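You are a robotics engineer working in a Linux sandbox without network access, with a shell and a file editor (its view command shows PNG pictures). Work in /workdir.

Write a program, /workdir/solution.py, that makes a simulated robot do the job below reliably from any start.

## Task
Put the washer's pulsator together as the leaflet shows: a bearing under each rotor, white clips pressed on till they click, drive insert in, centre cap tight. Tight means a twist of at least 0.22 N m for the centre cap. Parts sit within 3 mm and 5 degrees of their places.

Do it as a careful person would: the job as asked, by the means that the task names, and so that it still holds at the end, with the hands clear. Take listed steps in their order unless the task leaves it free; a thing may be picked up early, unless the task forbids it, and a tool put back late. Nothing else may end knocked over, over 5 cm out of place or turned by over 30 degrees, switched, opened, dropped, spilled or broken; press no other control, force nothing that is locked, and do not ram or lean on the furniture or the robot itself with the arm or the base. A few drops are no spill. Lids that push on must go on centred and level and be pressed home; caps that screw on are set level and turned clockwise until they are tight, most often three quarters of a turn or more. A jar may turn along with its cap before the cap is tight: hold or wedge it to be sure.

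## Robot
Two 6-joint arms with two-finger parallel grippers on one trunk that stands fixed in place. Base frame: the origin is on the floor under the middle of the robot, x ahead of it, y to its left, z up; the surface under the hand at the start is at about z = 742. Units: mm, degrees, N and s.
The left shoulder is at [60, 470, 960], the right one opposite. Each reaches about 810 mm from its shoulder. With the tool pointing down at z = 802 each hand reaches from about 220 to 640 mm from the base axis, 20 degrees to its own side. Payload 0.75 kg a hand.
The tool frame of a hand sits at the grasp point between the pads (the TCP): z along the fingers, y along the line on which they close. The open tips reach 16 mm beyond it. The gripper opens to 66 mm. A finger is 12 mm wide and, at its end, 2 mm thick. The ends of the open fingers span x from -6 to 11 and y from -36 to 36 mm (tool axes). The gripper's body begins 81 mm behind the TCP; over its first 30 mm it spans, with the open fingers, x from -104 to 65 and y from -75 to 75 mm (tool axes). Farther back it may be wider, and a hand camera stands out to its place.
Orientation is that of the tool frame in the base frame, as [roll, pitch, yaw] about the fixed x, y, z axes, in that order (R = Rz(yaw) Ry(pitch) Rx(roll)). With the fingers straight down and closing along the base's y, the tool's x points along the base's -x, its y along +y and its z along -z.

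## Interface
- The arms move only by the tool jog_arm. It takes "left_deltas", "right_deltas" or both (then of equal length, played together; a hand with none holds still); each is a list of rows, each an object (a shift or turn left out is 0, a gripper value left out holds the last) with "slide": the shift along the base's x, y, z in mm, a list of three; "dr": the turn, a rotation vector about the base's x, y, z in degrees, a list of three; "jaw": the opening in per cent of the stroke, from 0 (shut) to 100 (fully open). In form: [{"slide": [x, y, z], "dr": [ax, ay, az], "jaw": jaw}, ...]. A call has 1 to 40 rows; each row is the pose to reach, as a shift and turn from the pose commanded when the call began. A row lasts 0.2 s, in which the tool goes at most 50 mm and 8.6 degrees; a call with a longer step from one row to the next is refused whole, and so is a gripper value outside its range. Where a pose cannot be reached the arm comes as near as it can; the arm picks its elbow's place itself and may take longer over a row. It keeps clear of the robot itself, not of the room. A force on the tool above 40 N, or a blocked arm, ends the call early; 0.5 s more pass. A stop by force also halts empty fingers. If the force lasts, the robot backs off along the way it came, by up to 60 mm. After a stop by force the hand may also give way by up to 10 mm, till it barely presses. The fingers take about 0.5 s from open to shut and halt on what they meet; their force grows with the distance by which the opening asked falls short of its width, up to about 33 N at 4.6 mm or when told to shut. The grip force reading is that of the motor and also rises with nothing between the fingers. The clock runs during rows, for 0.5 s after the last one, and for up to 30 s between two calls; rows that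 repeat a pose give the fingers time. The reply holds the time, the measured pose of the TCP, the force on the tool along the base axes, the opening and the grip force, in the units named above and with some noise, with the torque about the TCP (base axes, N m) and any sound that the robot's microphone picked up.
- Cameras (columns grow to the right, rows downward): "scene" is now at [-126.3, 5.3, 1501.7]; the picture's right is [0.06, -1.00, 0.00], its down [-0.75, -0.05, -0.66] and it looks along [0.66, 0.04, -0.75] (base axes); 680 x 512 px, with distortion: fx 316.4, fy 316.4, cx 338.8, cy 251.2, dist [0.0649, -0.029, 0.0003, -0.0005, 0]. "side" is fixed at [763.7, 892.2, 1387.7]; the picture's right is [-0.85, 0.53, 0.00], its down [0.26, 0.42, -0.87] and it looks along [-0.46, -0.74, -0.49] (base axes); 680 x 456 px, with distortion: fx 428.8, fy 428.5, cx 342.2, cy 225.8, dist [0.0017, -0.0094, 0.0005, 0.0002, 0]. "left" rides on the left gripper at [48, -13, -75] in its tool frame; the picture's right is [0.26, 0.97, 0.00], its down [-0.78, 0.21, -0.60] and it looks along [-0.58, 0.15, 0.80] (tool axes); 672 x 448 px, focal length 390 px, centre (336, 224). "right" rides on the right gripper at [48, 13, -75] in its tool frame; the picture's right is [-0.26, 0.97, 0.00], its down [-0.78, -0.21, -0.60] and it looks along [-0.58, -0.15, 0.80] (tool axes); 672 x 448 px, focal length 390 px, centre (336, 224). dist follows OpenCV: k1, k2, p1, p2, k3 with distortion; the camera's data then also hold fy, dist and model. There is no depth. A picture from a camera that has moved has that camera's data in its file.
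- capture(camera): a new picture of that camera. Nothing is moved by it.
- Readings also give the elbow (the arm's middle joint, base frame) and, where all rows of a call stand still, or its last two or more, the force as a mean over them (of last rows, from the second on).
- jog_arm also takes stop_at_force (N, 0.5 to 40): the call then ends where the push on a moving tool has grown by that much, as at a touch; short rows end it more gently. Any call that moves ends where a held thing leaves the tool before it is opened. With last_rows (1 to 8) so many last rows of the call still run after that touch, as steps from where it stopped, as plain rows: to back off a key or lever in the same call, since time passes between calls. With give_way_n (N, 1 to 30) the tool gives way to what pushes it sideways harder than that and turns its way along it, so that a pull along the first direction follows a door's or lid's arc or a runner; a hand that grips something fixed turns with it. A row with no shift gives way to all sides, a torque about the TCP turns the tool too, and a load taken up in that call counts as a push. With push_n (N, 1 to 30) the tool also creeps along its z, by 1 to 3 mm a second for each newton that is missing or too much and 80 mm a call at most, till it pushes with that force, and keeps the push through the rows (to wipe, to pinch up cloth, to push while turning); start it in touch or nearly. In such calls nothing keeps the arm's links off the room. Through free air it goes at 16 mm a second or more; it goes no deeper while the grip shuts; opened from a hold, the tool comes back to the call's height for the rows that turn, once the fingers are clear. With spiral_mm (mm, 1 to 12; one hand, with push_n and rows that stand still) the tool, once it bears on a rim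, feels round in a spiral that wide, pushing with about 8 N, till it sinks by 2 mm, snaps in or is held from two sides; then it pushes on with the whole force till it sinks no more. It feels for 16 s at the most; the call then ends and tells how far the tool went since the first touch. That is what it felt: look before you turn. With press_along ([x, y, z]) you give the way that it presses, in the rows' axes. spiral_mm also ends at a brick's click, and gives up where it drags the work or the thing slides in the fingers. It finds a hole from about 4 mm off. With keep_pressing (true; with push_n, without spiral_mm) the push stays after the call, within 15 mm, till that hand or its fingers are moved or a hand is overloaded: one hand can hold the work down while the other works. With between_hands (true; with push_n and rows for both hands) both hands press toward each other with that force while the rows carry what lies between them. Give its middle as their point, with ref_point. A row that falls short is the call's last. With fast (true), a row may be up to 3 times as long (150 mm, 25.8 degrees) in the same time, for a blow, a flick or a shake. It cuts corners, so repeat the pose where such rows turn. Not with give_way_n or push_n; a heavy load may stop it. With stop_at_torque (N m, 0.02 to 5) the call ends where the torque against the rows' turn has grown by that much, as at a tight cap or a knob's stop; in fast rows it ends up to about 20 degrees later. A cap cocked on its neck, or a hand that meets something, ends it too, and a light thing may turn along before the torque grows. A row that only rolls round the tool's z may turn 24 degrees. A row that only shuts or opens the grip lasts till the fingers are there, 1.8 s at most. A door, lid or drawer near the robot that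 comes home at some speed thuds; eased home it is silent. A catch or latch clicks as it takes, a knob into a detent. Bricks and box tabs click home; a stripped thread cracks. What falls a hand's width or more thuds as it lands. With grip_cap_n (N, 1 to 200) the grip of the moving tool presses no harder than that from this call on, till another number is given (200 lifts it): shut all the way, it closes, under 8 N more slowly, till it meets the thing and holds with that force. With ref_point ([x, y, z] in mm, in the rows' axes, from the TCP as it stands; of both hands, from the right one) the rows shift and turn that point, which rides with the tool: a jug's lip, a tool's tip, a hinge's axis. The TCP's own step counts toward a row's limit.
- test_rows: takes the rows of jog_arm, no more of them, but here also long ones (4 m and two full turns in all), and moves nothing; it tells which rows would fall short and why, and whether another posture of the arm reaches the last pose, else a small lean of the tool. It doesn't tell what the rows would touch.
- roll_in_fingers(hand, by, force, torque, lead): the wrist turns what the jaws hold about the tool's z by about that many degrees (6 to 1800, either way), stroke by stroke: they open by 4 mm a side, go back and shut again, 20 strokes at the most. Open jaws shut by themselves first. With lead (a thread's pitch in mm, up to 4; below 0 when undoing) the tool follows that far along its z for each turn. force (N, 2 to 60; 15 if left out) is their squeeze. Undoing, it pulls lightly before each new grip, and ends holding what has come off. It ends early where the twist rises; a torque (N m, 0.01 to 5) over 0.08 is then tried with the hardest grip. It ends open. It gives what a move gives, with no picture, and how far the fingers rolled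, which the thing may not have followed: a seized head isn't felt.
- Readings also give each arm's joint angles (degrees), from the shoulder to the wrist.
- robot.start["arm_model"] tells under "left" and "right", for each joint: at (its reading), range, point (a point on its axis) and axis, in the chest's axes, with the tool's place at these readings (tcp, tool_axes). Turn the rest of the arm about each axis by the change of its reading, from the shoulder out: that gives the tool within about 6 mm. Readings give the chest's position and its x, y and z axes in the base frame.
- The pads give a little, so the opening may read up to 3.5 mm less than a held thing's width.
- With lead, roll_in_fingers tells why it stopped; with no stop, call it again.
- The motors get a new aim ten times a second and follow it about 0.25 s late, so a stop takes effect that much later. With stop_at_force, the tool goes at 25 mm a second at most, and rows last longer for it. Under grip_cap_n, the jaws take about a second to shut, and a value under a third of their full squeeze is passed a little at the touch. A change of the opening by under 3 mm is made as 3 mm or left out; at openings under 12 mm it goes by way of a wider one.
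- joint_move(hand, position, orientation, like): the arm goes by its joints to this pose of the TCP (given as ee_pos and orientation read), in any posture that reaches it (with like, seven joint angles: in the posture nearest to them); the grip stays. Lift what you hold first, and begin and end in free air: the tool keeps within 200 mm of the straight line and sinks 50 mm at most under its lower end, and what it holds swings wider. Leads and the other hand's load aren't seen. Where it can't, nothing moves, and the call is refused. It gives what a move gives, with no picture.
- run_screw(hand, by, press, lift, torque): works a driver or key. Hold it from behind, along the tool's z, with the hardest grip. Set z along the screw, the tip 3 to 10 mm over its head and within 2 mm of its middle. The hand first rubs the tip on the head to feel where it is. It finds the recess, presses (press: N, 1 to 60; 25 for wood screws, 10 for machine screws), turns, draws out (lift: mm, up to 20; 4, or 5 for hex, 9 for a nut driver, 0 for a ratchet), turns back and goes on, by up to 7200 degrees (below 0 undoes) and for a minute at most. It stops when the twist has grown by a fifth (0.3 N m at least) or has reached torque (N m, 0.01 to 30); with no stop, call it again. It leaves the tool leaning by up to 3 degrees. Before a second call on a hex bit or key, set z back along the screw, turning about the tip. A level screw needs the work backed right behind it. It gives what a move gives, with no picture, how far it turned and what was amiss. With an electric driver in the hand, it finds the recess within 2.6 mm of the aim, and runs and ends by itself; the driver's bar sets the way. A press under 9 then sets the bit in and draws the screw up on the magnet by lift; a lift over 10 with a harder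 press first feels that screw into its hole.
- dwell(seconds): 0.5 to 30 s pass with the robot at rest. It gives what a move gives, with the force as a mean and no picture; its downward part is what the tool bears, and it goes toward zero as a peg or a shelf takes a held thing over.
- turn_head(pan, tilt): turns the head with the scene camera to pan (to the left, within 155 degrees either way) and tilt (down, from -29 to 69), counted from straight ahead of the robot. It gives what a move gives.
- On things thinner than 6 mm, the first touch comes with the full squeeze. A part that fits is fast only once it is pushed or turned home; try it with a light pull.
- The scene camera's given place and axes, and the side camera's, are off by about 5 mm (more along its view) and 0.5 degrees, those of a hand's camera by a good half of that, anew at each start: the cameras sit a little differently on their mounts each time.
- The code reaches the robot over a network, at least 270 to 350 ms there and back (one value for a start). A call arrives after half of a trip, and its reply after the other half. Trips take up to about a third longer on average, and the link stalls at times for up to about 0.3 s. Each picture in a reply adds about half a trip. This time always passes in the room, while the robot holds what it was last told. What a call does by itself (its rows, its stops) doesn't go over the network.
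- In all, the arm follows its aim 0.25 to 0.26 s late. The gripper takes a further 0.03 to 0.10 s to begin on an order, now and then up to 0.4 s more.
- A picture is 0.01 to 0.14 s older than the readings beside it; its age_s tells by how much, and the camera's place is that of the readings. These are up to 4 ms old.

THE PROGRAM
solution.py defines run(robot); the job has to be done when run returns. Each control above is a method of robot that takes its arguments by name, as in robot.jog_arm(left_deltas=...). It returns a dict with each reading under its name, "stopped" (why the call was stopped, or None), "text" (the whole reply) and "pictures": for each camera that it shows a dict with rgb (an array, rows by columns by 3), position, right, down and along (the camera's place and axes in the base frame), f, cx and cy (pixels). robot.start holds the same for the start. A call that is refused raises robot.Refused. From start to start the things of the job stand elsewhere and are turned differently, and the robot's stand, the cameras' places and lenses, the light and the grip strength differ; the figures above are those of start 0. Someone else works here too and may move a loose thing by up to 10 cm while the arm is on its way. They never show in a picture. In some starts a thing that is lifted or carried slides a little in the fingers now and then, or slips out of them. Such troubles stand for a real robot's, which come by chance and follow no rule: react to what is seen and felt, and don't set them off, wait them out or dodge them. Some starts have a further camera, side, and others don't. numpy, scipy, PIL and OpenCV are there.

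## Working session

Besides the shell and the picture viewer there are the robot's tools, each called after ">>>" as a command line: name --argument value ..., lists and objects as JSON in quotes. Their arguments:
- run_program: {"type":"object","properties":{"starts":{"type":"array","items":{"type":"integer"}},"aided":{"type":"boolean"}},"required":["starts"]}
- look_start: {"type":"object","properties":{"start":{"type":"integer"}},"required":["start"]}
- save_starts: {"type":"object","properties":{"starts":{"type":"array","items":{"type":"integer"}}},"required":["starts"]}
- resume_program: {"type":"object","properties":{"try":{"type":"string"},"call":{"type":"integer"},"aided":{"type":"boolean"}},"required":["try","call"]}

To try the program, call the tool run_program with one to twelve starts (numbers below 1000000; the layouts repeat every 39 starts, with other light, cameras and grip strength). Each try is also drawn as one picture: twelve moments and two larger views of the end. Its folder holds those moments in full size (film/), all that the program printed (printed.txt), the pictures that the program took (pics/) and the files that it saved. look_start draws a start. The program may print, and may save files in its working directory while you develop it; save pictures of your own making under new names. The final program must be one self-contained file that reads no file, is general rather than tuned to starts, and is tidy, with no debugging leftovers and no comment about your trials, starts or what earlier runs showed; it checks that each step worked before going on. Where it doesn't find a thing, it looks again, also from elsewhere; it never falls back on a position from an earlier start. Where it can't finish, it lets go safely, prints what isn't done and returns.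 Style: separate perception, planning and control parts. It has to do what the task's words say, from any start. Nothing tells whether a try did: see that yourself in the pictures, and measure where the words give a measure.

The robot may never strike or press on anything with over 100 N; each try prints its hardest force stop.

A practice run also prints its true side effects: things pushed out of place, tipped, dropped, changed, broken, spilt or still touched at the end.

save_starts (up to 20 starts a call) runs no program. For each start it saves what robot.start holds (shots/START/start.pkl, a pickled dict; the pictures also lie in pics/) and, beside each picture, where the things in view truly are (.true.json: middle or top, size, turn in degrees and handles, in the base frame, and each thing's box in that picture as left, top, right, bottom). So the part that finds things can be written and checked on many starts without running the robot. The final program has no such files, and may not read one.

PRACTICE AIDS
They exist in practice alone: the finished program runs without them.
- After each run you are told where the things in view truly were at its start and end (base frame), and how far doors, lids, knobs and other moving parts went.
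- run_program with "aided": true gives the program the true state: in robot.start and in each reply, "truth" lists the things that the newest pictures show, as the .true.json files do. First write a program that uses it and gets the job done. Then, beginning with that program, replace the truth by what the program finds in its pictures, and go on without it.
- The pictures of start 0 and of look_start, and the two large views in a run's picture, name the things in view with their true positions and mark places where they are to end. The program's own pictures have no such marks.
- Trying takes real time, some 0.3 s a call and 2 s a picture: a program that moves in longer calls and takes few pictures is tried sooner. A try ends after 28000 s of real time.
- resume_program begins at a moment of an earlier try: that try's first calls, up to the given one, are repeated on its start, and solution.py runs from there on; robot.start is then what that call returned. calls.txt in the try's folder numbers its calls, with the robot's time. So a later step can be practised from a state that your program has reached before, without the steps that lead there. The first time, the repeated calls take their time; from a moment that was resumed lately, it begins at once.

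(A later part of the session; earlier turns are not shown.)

```bash
cd /workdir && wc -l src/*.py dev/*.py && cat src/00_head.py src/10_camera.py
```

```text
  172 src/00_head.py
  186 src/10_camera.py
  117 src/15_outline.py
   57 src/20_calib.py
   43 src/25_parts.py
  176 src/40_plan.py
  152 src/60_arm.py
   19 dev/an5.py
   27 dev/cal0.py
   27 dev/common.py
   13 dev/crop0.py
   15 dev/crop1.py
   34 dev/dims.py
   32 dev/dots0.py
   19 dev/dots1.py
   55 dev/dots2.py
   43 dev/fing0.py
   33 dev/kin.py
    5 dev/load.py
   16 dev/mosaic.py
   22 dev/plot.py
   14 dev/t_fing.py
   10 dev/t_plan.py
   11 dev/t_spot.py
   12 dev/tab.py
    7 dev/truth.py
   35 dev/x1.py
   35 dev/x2.py
   22 dev/x3.py
   32 dev/x4.py
   36 dev/x5.py
   26 dev/x6.py
   19 dev/x7.py
   89 dev/x8.py
   46 dev/xlib.py
 1657 total
"""Assembles a washer's pulsator in the leaflet's order: insert, cap, bearings, rotors, clips.

Units are mm, degrees and N. The file has four parts: geometry, perception, planning, control.
"""
from dataclasses import dataclass, replace
from functools import cached_property

import cv2
import numpy as np
from scipy import ndimage
from scipy.optimize import least_squares
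from scipy.spatial import ConvexHull, cKDTree

# ======================================================================================
# Geometry
# ======================================================================================

X, Y, Z = np.eye(3)


def norm(v):
    return float(np.linalg.norm(v))


def unit(v):
    return np.asarray(v, float) / max(norm(v), 1e-12)


def rot(vector):
    """Rotation matrix of a rotation vector."""
    return cv2.Rodrigues(np.radians(np.asarray(vector, float)))[0]


def rotvec(matrix):
    """Rotation vector of a rotation matrix."""
    skew = np.array([matrix[2, 1] - matrix[1, 2], matrix[0, 2] - matrix[2, 0], matrix[1, 0] - matrix[0, 1]])
    if np.trace(matrix) < -0.99:
        return np.degrees(cv2.Rodrigues(matrix)[0].ravel())
    return unit(skew) * np.degrees(np.arctan2(norm(skew), np.trace(matrix) - 1))


def angle_between(a, b):
    return float(np.degrees(np.arctan2(norm(np.cross(a, b)), np.dot(a, b))))


def swing(a, b):
    """The smallest rotation that takes direction a to direction b."""
    axis = np.cross(a, b)
    return rot((unit(axis) if norm(axis) > 1e-9 else X) * angle_between(a, b))


def heading(v):
    return float(np.degrees(np.arctan2(v[1], v[0])))


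def wrap(angle, period=360.0):
    return (angle + period / 2) % period - period / 2


def circle(radius, z, count=48, first=0.0):
    a = np.radians(first) + np.arange(count) * 2 * np.pi / count
    return np.column_stack([radius * np.cos(a), radius * np.sin(a), np.full(count, float(z))])


class Pose:
    """A rigid frame: origin p and axes R (columns)."""

    def __init__(self, p=(0, 0, 0), R=None):
        self.p = np.array(p, float)
        self.R = np.eye(3) if R is None else R

    def __matmul__(self, other):
        if isinstance(other, Pose):
            return Pose(self.p + self.R @ other.p, self.R @ other.R)
        return np.asarray(other, float) @ self.R.T + self.p

    @property
    def axis(self):
        return self.R[:, 2]

    def inverse(self):
        return Pose(-self.R.T @ self.p, self.R.T)

    def shifted(self, shift):
        return Pose(self.p + shift, self.R)

    def turned(self, R, about):
        return Pose(about + R @ (self.p - about), R @ self.R)

    def spun(self, angle):
        """Turned about its own axis."""
        return Pose(self.p, self.R @ rot(Z * angle))

    def toward(self, other, share):
        return Pose(self.p + share * (other.p - self.p), rot(share * rotvec(other.R @ self.R.T)) @ self.R)

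    def gap_to(self, other):
        """Distance and angle to another pose."""
        return norm(other.p - self.p), norm(rotvec(other.R @ self.R.T))


# The arms: waist, shoulder, elbow, forearm roll, wrist pitch and tool roll.
SIDES = ("left", "right")
SHOULDER = {"left": np.array([60.0, 470.0, 960.0]), "right": np.array([60.0, -470.0, 960.0])}
UPPER_ARM, UPPER_ARM_CRANK, FOREARM, HAND = 305.7, 11.31, 299.9, 199.8
STROKE = 66.0
FINGERTIPS = np.array([3.4, 0.0, 16.0])


def finger_section(back):
    """Bounds of a finger that far behind its tip: least and greatest x, inner and outer y beyond the opening."""
    return -1.5 - 0.357 * back, 8.3 + 0.204 * back, 0.098 * back, 2.1 + 0.433 * back


def outside_finger(points, finger, opening):
    """How far points of the tool's frame lie outside each of the five faces of a finger (1 or -1)."""
    back = FINGERTIPS[2] - points[..., 2]
    x, y = points[..., 0], finger * points[..., 1] - opening / 2
    low, high, inner, outer = finger_section(back)
    return np.stack([-back, low - x, x - high, inner - y, y - outer], -1)


def forward(side, q, with_jacobian=False):
    """Tool pose at joint angles q; the Jacobian is per radian."""
    waist = rot(Z * q[0])
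    elbow = SHOULDER[side] + waist @ rot(Y * (q[1] + UPPER_ARM_CRANK))[:, 2] * UPPER_ARM
    forearm = waist @ rot(Y * (q[1] + q[2]))
    wrist = elbow + forearm[:, 2] * FOREARM
    hand = forearm @ rot(Z * q[3]) @ rot(Y * q[4])
    tool = Pose(wrist + hand[:, 2] * HAND, hand @ rot(Z * q[5]))
    if not with_jacobian:
        return tool
    axes = np.array([Z, waist[:, 1], waist[:, 1], forearm[:, 2], hand[:, 1], hand[:, 2]])
    pivots = np.array([SHOULDER[side], SHOULDER[side], elbow, wrist, wrist, wrist])
    return tool, np.vstack([np.cross(axes, tool.p - pivots).T, axes.T])


def stretch(side, tool):
    """Distance from the shoulder to the wrist."""
    return norm(tool.p - tool.axis * HAND - SHOULDER[side])


def inverse(side, tool):
    """Joint angles for a tool pose, elbow up; beyond the reach, those of the stretched arm."""
    wrist = tool.p - tool.axis * HAND - SHOULDER[side]
    span = min(norm(wrist), UPPER_ARM + FOREARM - 1e-3)
    slope = angle_between(Z, wrist)
    upper = np.degrees(np.arccos((UPPER_ARM ** 2 + span ** 2 - FOREARM ** 2) / (2 * UPPER_ARM * span)))
    lower = np.degrees(np.arccos((FOREARM ** 2 + span ** 2 - UPPER_ARM ** 2) / (2 * FOREARM * span)))
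    m = (rot(Z * heading(wrist)) @ rot(Y * (slope + lower))).T @ tool.R
    return np.array([heading(wrist), slope - upper - UPPER_ARM_CRANK, upper + lower + UPPER_ARM_CRANK,
                     heading(m[:, 2]), angle_between(Z, m[:, 2]), heading([-m[2, 0], m[2, 1]])])


def hand_axes(facing, lean):
    """Tool axes with the fingers closing level: the camera faces that way, and the fingers lean out that way."""
    return rot(Z * facing) @ rot(Y * (180 - lean))


# The disc's frame: origin in the middle of its dotted face, x through a peg.
DISC_RADIUS = 140.0
BOARD_TOP, BENCH_TOP = -28.0, -40.0
BOARD_HALF = np.array([160.0, 420.0])
PEGS = circle(88.0, 0.0, 3)
PEG_SHOULDER, PEG_TOP = 28.5, 36.0
HUB_TOP = 12.7


def ground_level(points, margin=0.0):
    """Height of bench, board or disc under points of the disc's frame."""
    level = np.where((np.abs(points[..., :2]) < BOARD_HALF + margin).all(-1), BOARD_TOP, BENCH_TOP)
    return np.where(np.hypot(points[..., 0], points[..., 1]) < DISC_RADIUS + margin, 0.0, level)


# ======================================================================================
# Perception
# ======================================================================================

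class View:
    """A picture with the pose of its camera (axes: right, down, along); for a hand's, also of tool and fingers."""

    def __init__(self, picture, pose=None, tool=None, opening=None):
        self.picture, self.tool, self.opening = picture, tool, opening
        self.rgb = picture["rgb"]
        if pose is None:
            u, _, vt = np.linalg.svd(np.column_stack([picture[k] for k in ("right", "down", "along")]))
            pose = Pose(picture["position"], u @ vt)
        self.pose = pose
        self.focal = np.array([picture["f"], picture.get("fy", picture["f"])], float)
        self.centre = np.array([picture["cx"], picture["cy"]], float) - 0.5
        self.bulge = tuple(picture.get("dist", (0.0, 0.0)))[:2]

    def at(self, pose):
        return View(self.picture, pose)

    def project(self, points):
        local = (points - self.pose.p) @ self.pose.R
        u = local[..., :2] / np.maximum(local[..., 2:], 1.0)
        if any(self.bulge):
            r2 = np.minimum((u ** 2).sum(-1, keepdims=True), 2.6)
            u = u * (1 + self.bulge[0] * r2 + self.bulge[1] * r2 ** 2)
        return u * self.focal + self.centre

    def rays(self, pixels):
        """Lines of sight through pixels of a picture without distortion."""
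        u = (np.asarray(pixels, float) - self.centre) / self.focal
        return np.concatenate([u, np.ones_like(u[..., :1])], -1) @ self.pose.R.T

    def on_level(self, pixels, z):
        rays = self.rays(pixels)
        return self.pose.p + rays * (z - self.pose.p[2]) / np.minimum(rays[..., 2:], -1e-3)

    def inside(self, pixels, margin=0.0):
        return ((pixels >= margin) & (pixels <= np.array(self.rgb.shape[1::-1]) - 1 - margin)).all(-1)

    def shows(self, points):
        """Which points lie in the picture and not behind a finger."""
        shown = self.inside(self.project(points), 3.0)
        if self.tool is None:
            return shown
        eye, local = self.tool.inverse() @ self.pose.p, self.tool.inverse() @ points
        for finger in (1, -1):
            near, far = (outside_finger(end, finger, self.opening) - 0.6 for end in (eye, local))
            crossing = near / (near - far + 1e-9)
            enters = np.where(near > far, crossing, 0).max(-1)
            leaves = np.where(near > far, 1, crossing).min(-1)
            shown &= enters >= leaves
        return shown

    @cached_property
    def tones(self):
        """Lightness and two colour differences on a logarithmic scale."""
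        logs = np.log(cv2.GaussianBlur(self.rgb.astype(np.float32), (0, 0), 0.8) + 25)
        return logs @ np.float32([[0.33, 0.6, -0.5], [0.34, 0, 1], [0.33, -0.6, -0.5]])

    @cached_property
    def edges(self):
        """Sharp edges as vectors up to length one, pointing at twice the angle of the edge's normal."""
        fine = self.tones - cv2.GaussianBlur(self.tones, (0, 0), 4)
        gx, gy, fx, fy = (cv2.Sobel(image, -1, i, 1 - i, scale=1 / 8) for image in (self.tones, fine) for i in (1, 0))
        power = np.maximum((gx * fx + gy * fy).sum(2), 0)
        scale = power / (power + 0.016 ** 2) / ((gx * gx + gy * gy).sum(2) + 1e-9)
        return np.dstack([(gx * gx - gy * gy).sum(2), 2 * (gx * gy).sum(2)]) * scale[..., None]


def sample(image, pixels):
    """The image's values on a two-dimensional array of pixel positions."""
    pixels = np.clip(pixels, -1e4, 1e4).astype(np.float32)
    return cv2.remap(image, pixels, None, cv2.INTER_LINEAR, borderMode=cv2.BORDER_REPLICATE)


def disk(diameter):
    return cv2.getStructuringElement(cv2.MORPH_ELLIPSE, (int(diameter) | 1,) * 2)


# ---- The disc ------------------------------------------------------------------------

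def dot_pattern():
    """The drain holes in the disc's face: eight rings, left blank around the ribs and pegs."""
    dots = np.vstack([circle(r, 0.0, 3 * round(2 * np.pi * r / 34.5), 60.0) for r in 46 + 11.5 * np.arange(8)])
    off_rib = np.radians(wrap(np.degrees(np.arctan2(dots[:, 1], dots[:, 0])) - 60, 120))
    from_rib = np.hypot(dots[:, 0], dots[:, 1]) * np.abs(np.sin(off_rib))
    return dots[(from_rib > 17) & (cKDTree(PEGS).query(dots)[0] > 38)]


DOTS = dot_pattern()
DOT_TREE = cKDTree(DOTS)


def spot_disc(view, height):
    """Rough pose of the disc in an overview, as a white round on an oblong of wood; or None."""
    cell = 5.0
    gx, gy = np.meshgrid(np.arange(0, 1100, cell), np.arange(-1000, 1000, cell), indexing="ij")
    pixels = view.project(np.dstack([gx, gy, np.full_like(gx, height)]))
    top = sample(view.rgb, pixels).astype(np.float32) * view.inside(pixels)[..., None]
    warmth = (top[..., 0] - top[..., 2]) / (top.max(2) + 20)
    wood = np.clip((warmth - 0.14) / 0.12, 0, 1) * (top[..., 0] > 110)
    white = (1 - wood) * np.clip((top.min(2) - 110) / 70, 0, 1)
    face = disk(2 * DISC_RADIUS / cell).astype(np.float32)
    whiteness = cv2.filter2D(white, -1, face / face.sum())
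    kx, ky = np.mgrid[-95:96, -95:96] * cell
    best = (0.0, None)
    for yaw in np.arange(-60, 60, 1.5):
        local = np.dstack([kx, ky]) @ rot(Z * yaw)[:2, :2]
        beyond = (np.abs(local) - BOARD_HALF * 0.96).max(2)
        middle = np.hypot(kx, ky) < DISC_RADIUS
        board = (beyond < 0) & ~middle
        kernel = (board - 0.5 * ((beyond > 10) & (beyond < 40)) - 2.0 * middle) / board.sum()
        score = cv2.filter2D(wood, -1, kernel.astype(np.float32)) * whiteness
        at = np.unravel_index(score.argmax(), score.shape)
        if score[at] > best[0]:
            best = (score[at], Pose([gx[at], gy[at], height], rot(Z * yaw)))
    return best[1] if best[0] > 0.2 else None


def find_dots(rgb):
    """Middles of small dark spots on a light ground."""
    grey = cv2.GaussianBlur(rgb.astype(np.float32).mean(2), (0, 0), 0.8)
    ground = cv2.morphologyEx(grey, cv2.MORPH_CLOSE, np.ones((21, 21), np.uint8))
    depth = (1 - grey / np.maximum(ground, 1)) * (ground > 70)
    found = np.empty((0, 2))
    for level in (0.3, 0.14):
        count, labels, boxes, _ = cv2.connectedComponentsWithStats((depth > level).astype(np.uint8))
        x, y, w, h, area = boxes.T
        keep = np.flatnonzero((area >= 4) & (np.maximum(w, h) <= 24) & (area >= 0.5 * w * h) & (x > 1) & (y > 1)
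                              & (x + w < rgb.shape[1] - 1) & (y + h < rgb.shape[0] - 1))
        if len(keep):
            new = np.array(ndimage.center_of_mass(depth - level + 0.02, labels, keep))[:, ::-1]
            found = np.vstack([found, new[cKDTree(found).query(new)[0] > 4] if len(found) else new])
    return found


def _camera_from_dots(view, pixels, dots, guess, doubt):
    """Gauss-Newton steps for the camera's pose, drawn lightly toward the guess."""
    pose, u = view.pose, (pixels - view.centre) / view.focal
    pull = np.diag(np.repeat([1 / doubt, 300 / doubt], 3) ** 2) * (0.5 / view.focal[0]) ** 2
    for _ in range(2):
        local = pose.inverse() @ dots
        x, y, w, o = local[:, 0] / local[:, 2], local[:, 1] / local[:, 2], 1 / local[:, 2], np.zeros(len(dots))
        jac = np.vstack([np.column_stack([-w, o, x * w, x * y, -1 - x * x, y]),
                         np.column_stack([o, -w, y * w, 1 + y * y, -x * y, -x])])
        back = pose.inverse() @ guess
        step = np.linalg.solve(jac.T @ jac + pull, jac.T @ np.r_[u[:, 0] - x, u[:, 1] - y]
                               + pull @ np.r_[back.p, np.radians(rotvec(back.R))])
        pose = pose @ Pose(step[:3], rot(np.degrees(step[3:])))
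    return view.at(pose)


def camera_over_disc(view, disc, doubt):
    """The hand camera's pose in the disc's frame, from the dots; or None.

    doubt (mm) is how far the disc may appear from where the view's pose would put it.
    """
    guess = view.at(disc.inverse() @ view.pose)
    pixels = find_dots(view.rgb)
    pixels = pixels[np.linalg.norm(guess.on_level(pixels, 0.0), axis=1) < DISC_RADIUS + doubt]
    if len(pixels) < 12:
        return None
    flat = guess.on_level(pixels, 0.0)
    irregular = np.abs(cKDTree(flat).query(flat, 5)[0][:, 1:] - 11.8).max(1)
    fits = []
    for seed in np.argsort(irregular + np.linalg.norm(flat - guess.pose.p, axis=1) / 100)[:12:4]:
        spread = np.linalg.norm(flat - flat[seed], axis=1)
        for match in DOT_TREE.query_ball_point(flat[seed], doubt):
            fit = guess.at(guess.pose.shifted(DOTS[match] - flat[seed]))
            for radius, slack in ((20, 3), (35, 3), (60, 3), (100, 3), (160, 2.5), (400, 2), (400, 1), (400, 0.5)):
                miss, nearest = DOT_TREE.query(fit.on_level(pixels, 0.0))
                good = (miss < slack) & (spread < radius)
                if good.sum() < 4:
                    break
                fit = _camera_from_dots(fit, pixels[good], DOTS[nearest[good]], guess.pose, doubt / 2)
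            else:
                fits.append((int(good.sum()), fit.pose))
    if not fits:
        return None
    count, pose = max(fits, key=lambda fit: fit[0])
    rival = max((n for n, other in fits if pose.gap_to(other)[0] > 4), default=0)
    return pose if count >= max(12, 1.3 * rival, 0.3 * len(pixels)) else None
```

```bash
cd /workdir && cat src/15_outline.py src/20_calib.py src/25_parts.py
```

```text
# ---- Outlines ------------------------------------------------------------------------

def straight_edge(a, b, faces=(None, None), sharp=True, spacing=2.5):
    """Short pieces of an edge, each a row: middle, run, the normals of its two faces, and whether it is sharp."""
    count = max(1, round(norm(b - a) / spacing))
    normals = [np.zeros(3) if face is None else face for face in faces]
    return [np.r_[a + (i + 0.5) / count * (b - a), (b - a) / count, normals[0], normals[1], sharp]
            for i in range(count)]


def turned_edges(profile, creases, sides=36):
    """Edges of a solid turned from a profile of (radius, z); those not named as creases show only in silhouette."""
    rings = np.array([circle(radius, z, sides) for radius, z in profile])
    ahead = np.roll(rings, -1, 1)
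    faces = np.cross(ahead[:-1] - rings[1:], ahead[1:] - rings[:-1])
    faces = np.concatenate([[np.tile(-Z, (sides, 1))], faces / np.linalg.norm(faces, axis=2, keepdims=True),
                            [np.tile(Z, (sides, 1))]])
    pieces = []
    for i, k in np.ndindex(len(rings), sides):
        pieces += straight_edge(rings[i, k], ahead[i, k], faces[i:i + 2, k], i in creases)
        if i:
            pieces += straight_edge(rings[i - 1, k], rings[i, k], faces[i, [k - 1, k]], sides <= 6)
    return pieces


def hole_edge(radius, z, face):
    rim = circle(radius, z, 20)
    return [piece for k in range(20) for piece in straight_edge(rim[k - 1], rim[k], (face, face))]


class Outline:
    """The edges of a solid, to be matched with pictures."""

    def __init__(self, pieces):
        self.points, self.runs, self.face_a, self.face_b, sharp = np.split(np.array(pieces), [3, 6, 9, 12], 1)
        self.sharp = sharp[:, 0] > 0

    def trace(self, view, pose):
        """The pieces that a view shows: their points, pixels, normals in the picture and lengths in pixels."""
        sight = pose.inverse() @ view.pose.p - self.points
        a, b = (sight * self.face_a).sum(1) >= 0, (sight * self.face_b).sum(1) >= 0
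        facing = (a != b) | (a & self.sharp)
        points, runs = pose @ self.points[facing], self.runs[facing] @ pose.R.T
        shown = view.shows(points)
        pixels = view.project(points[shown])
        along = view.project(points[shown] + runs[shown]) - pixels
        lengths = np.linalg.norm(along, axis=1) + 1e-9
        return points[shown], pixels, along[:, ::-1] * (1, -1) / lengths[:, None], lengths

    def match(self, view, pose, shifts=((0.0, 0.0),), edges=None):
        """For each shift in the picture, the share of the outline that lies on edges."""
        _, pixels, normals, lengths = self.trace(view, pose)
        if len(pixels) < 6:
            return np.zeros(len(shifts))
        found = sample(view.edges if edges is None else edges, np.asarray(shifts)[:, None] + pixels)
        doubled = np.column_stack([normals[:, 0] ** 2 - normals[:, 1] ** 2, 2 * normals.prod(1)])
        return (found * doubled).sum(2) @ lengths / lengths.sum()

    def slide(self, view, poses, reach):
        """Each pose moved across the view, by up to reach (mm), to its best match; the best comes first."""
        scale = view.focal[0] / (view.pose.inverse() @ poses[0].p)[2]
        blur = max(1.0, 0.6 * scale)
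        edges = cv2.GaussianBlur(view.edges, (0, 0), blur)
        steps = np.arange(-reach * scale, reach * scale + 1, 1.4 * blur)
        shifts = np.dstack(np.meshgrid(steps, steps)).reshape(-1, 2)
        found = []
        for pose in poses:
            scores = self.match(view, pose, shifts, edges)
            found.append((scores.max(), pose.shifted(view.pose.R[:, :2] @ shifts[scores.argmax()] / scale)))
        return [pose for _, pose in sorted(found, key=lambda item: -item[0])]

    def _pulls(self, view, pose, reach):
        """For each piece: how it moves with the pose, how far off the nearest edge lies, and its weight."""
        points, pixels, normals, lengths = self.trace(view, pose)
        if not len(points):
            return np.empty((0, 8))
        steps = np.arange(-reach - 1, reach + 1.1, 0.25)
        tones = sample(view.tones, pixels[:, None] + normals[:, None] * steps[:, None])
        slope = ndimage.gaussian_filter1d(np.linalg.norm(tones[:, 6:] - tones[:, :-6], axis=2) / 1.5, 1.5)
        middle, steps = slope[:, 1:-1], steps[4:-4]
        merit = ((middle > slope[:, :-2]) & (middle >= slope[:, 2:])) * middle ** 2 / (middle ** 2 + 0.035 ** 2)
        best = (merit * (1 - 0.4 * (steps / reach) ** 2)).argmax(1)
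        moves = np.column_stack([((view.project(points + 0.1 * e) - pixels) * normals).sum(1) * 10 for e in np.eye(3)])
        return np.column_stack([moves, np.radians(np.cross(points - pose.p, moves)), steps[best],
                                merit[np.arange(len(best)), best] * np.minimum(lengths / 8, 1)])

    def fit(self, views, pose, expected, spread, axes=np.eye(3), reaches=(7, 5, 3, 2)):
        """Draws a pose onto the edges. spread: how far it may be from the expected one, along and about the axes."""
        frame = np.kron(np.eye(2), axes)
        hold = frame @ np.diag(1 / np.square(spread)) @ frame.T
        for reach in reaches:
            pulls = np.vstack([self._pulls(view, pose, reach) for view in views])
            jac, miss, step = pulls[:, :6], pulls[:, 6], np.zeros(6)
            back = hold @ np.r_[expected.p - pose.p, rotvec(expected.R @ pose.R.T)]
            for slack in (reach, reach / 2, reach / 4):
                weighted = jac.T * pulls[:, 7] / (1 + ((miss - jac @ step) / slack) ** 2)
                step = np.linalg.solve(weighted @ jac + hold, weighted @ miss + back)
            pose = Pose(pose.p + step[:3], rot(step[3:]) @ pose.R)
        return pose


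def find_fingertips(views):
    """Where the middle of the open fingertips lies in the camera's frame, from pictures with unlike backgrounds."""
    pieces = []
    for finger in (1, -1):
        def corner(back, x, y):
            bounds = finger_section(back)
            return np.array([bounds[x], finger * (views[0].opening / 2 + bounds[y]), FINGERTIPS[2] - back]) - FINGERTIPS
        pieces += (straight_edge(corner(0, 0, 2), corner(0, 1, 2), spacing=1.5)
                   + straight_edge(corner(1, 0, 2), corner(36, 0, 2)) + straight_edge(corner(1, 1, 3), corner(27, 1, 3)))
    fingers = Outline(pieces)
    blend = View({**views[0].picture, "rgb": np.mean([view.rgb for view in views], 0)}, Pose())
    expected = views[0].pose.inverse() @ views[0].tool @ Pose(FINGERTIPS)
    rough = fingers.slide(blend, [expected.shifted(Z * depth) for depth in (-4, 0, 4)], 8.0)[0]
    return fingers.fit([blend], rough, expected, (4, 4, 4, 0.4, 0.4, 0.4), reaches=(10, 7, 5, 3, 2)).p


# ---- Calibration ---------------------------------------------------------------------

class ArmErrors:
    """How an arm differs from its readings: joint offsets, sag, and the camera's seat on its mount."""

    SPREAD = np.array([2, 1.5, 1.5, 3, 3, 3, 0.6, 0.4, 3, 3, 3, 0.3, 0.3, 0.3])

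    def __init__(self, side, mount, values=None):
        self.side, self.given_mount = side, mount
        self.values = np.zeros(len(self.SPREAD)) if values is None else values
        self.mount = Pose(mount.p + self.values[8:11], rot(self.values[11:14]) @ mount.R)

    def offsets(self, q):
        upper, fore = np.sin(np.radians([q[1] + UPPER_ARM_CRANK, q[1] + q[2]]))
        hand = np.sin(np.radians(q[1] + q[2] + q[4] * np.cos(np.radians(q[3]))))
        loads = np.array([0.65 * upper + 0.35 * fore + 0.1 * hand, 0.8 * fore + 0.25 * hand]) - 0.7
        return self.values[:6] + np.r_[0, self.values[6:8] * loads, 0, 0, 0]

    def tool(self, q):
        """Where the tool truly is at these readings."""
        return forward(self.side, q + self.offsets(q))

    def readings(self, tool):
        """The readings at which the tool truly has this pose."""
        q = inverse(self.side, tool)
        return q - self.offsets(q - self.values[:6])


class Calibration:
    """Estimates the disc's pose and both arms' errors from hand-camera sightings of the disc."""

    def __init__(self, mounts):
        self.errors = {side: ArmErrors(side, mounts[side]) for side in SIDES}
        self.sightings = []
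        self.fingertips = {}
        self.rough_disc = self.disc = None

    def _unpack(self, x):
        disc = Pose(self.rough_disc.p + x[:3], rot(Z * x[3]) @ self.rough_disc.R)
        return disc, {side: ArmErrors(side, self.errors[side].given_mount, values)
                      for side, values in zip(SIDES, np.split(x[4:], 2))}

    def _misfit(self, x):
        disc, errors = self._unpack(x)
        terms = [x / np.r_[25, 25, 15, 4, ArmErrors.SPREAD, ArmErrors.SPREAD]]
        for side, q, camera in self.sightings:
            seen = errors[side].tool(q) @ errors[side].mount @ camera.inverse()
            terms += [(seen.p - disc.p) / 0.6, rotvec(seen.R @ disc.R.T) / 0.12]
        terms += [(errors[side].mount @ seen - FINGERTIPS) / 0.12 for side, seen in self.fingertips.items()]
        return np.concatenate(terms)

    def solve(self):
        yaw = rotvec(self.disc.R @ self.rough_disc.R.T)[2]
        x = np.concatenate([self.disc.p - self.rough_disc.p, [yaw]] + [self.errors[side].values for side in SIDES])
        self.disc, self.errors = self._unpack(least_squares(self._misfit, x, loss="soft_l1", f_scale=3, max_nfev=15).x)


# ---- The parts -----------------------------------------------------------------------

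@dataclass(frozen=True, eq=False)
class Kind:
    """A kind of part. Its frame lies in its middle, with z up as it is fitted."""

    name: str
    radius: float
    height: float
    grip_width: float
    grip_level: float       # where along z the fingertips take it
    outline: Outline
    two_way: bool = False   # both ends are alike
    six_sided: bool = False


INSERT = Kind("drive insert", 11.0, 28.0, 19.0, 7.0, Outline(
    turned_edges([(9.6, -14), (11, -12.4), (11, 12.4), (9.6, 14)], (0, 1, 2, 3), sides=6)
    + hole_edge(5.1, 14, Z) + hole_edge(5.1, -14, -Z)), two_way=True, six_sided=True)
CAP = Kind("centre cap", 27.0, 31.0, 54.0, 0.0, Outline(
    turned_edges([(27, -15.5), (27, 11.2), (26.1, 14.5)], (0, 1, 2))))
BEARING = Kind("bearing", 13.0, 8.0, 26.0, -0.5, Outline(
    turned_edges([(13, -4), (13, 3.4), (12.7, 4)], (0, 2)) + hole_edge(5.7, 4, Z) + hole_edge(5.7, -4, -Z)),
    two_way=True)
ROTOR = Kind("rotor", 28.0, 22.0, 22.0, 3.0, Outline(
    turned_edges([(28, -11), (28, -8.8)], ()) + turned_edges([(11, -3), (11, 10.5)], (1,))[36:]
    + hole_edge(5.55, 10.5, Z) + hole_edge(5.7, -11, -Z)))
CLIP = Kind("clip", 10.0, 13.0, 20.0, -0.5, Outline(
    turned_edges([(10, -6.5), (10, 5.5), (9.75, 6.4)], (0, 2)) + hole_edge(3.5, -6.5, -Z)))


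@dataclass(eq=False)
class Part:
    kind: Kind
    pose: Pose

    def hull(self):
        """Points on its rims."""
        kind = self.kind
        return self.pose @ np.vstack([circle(kind.radius, -kind.height / 2, 18), circle(kind.radius, -3.0, 24),
                                      circle(kind.grip_width / 2, kind.height / 2, 18)])
```

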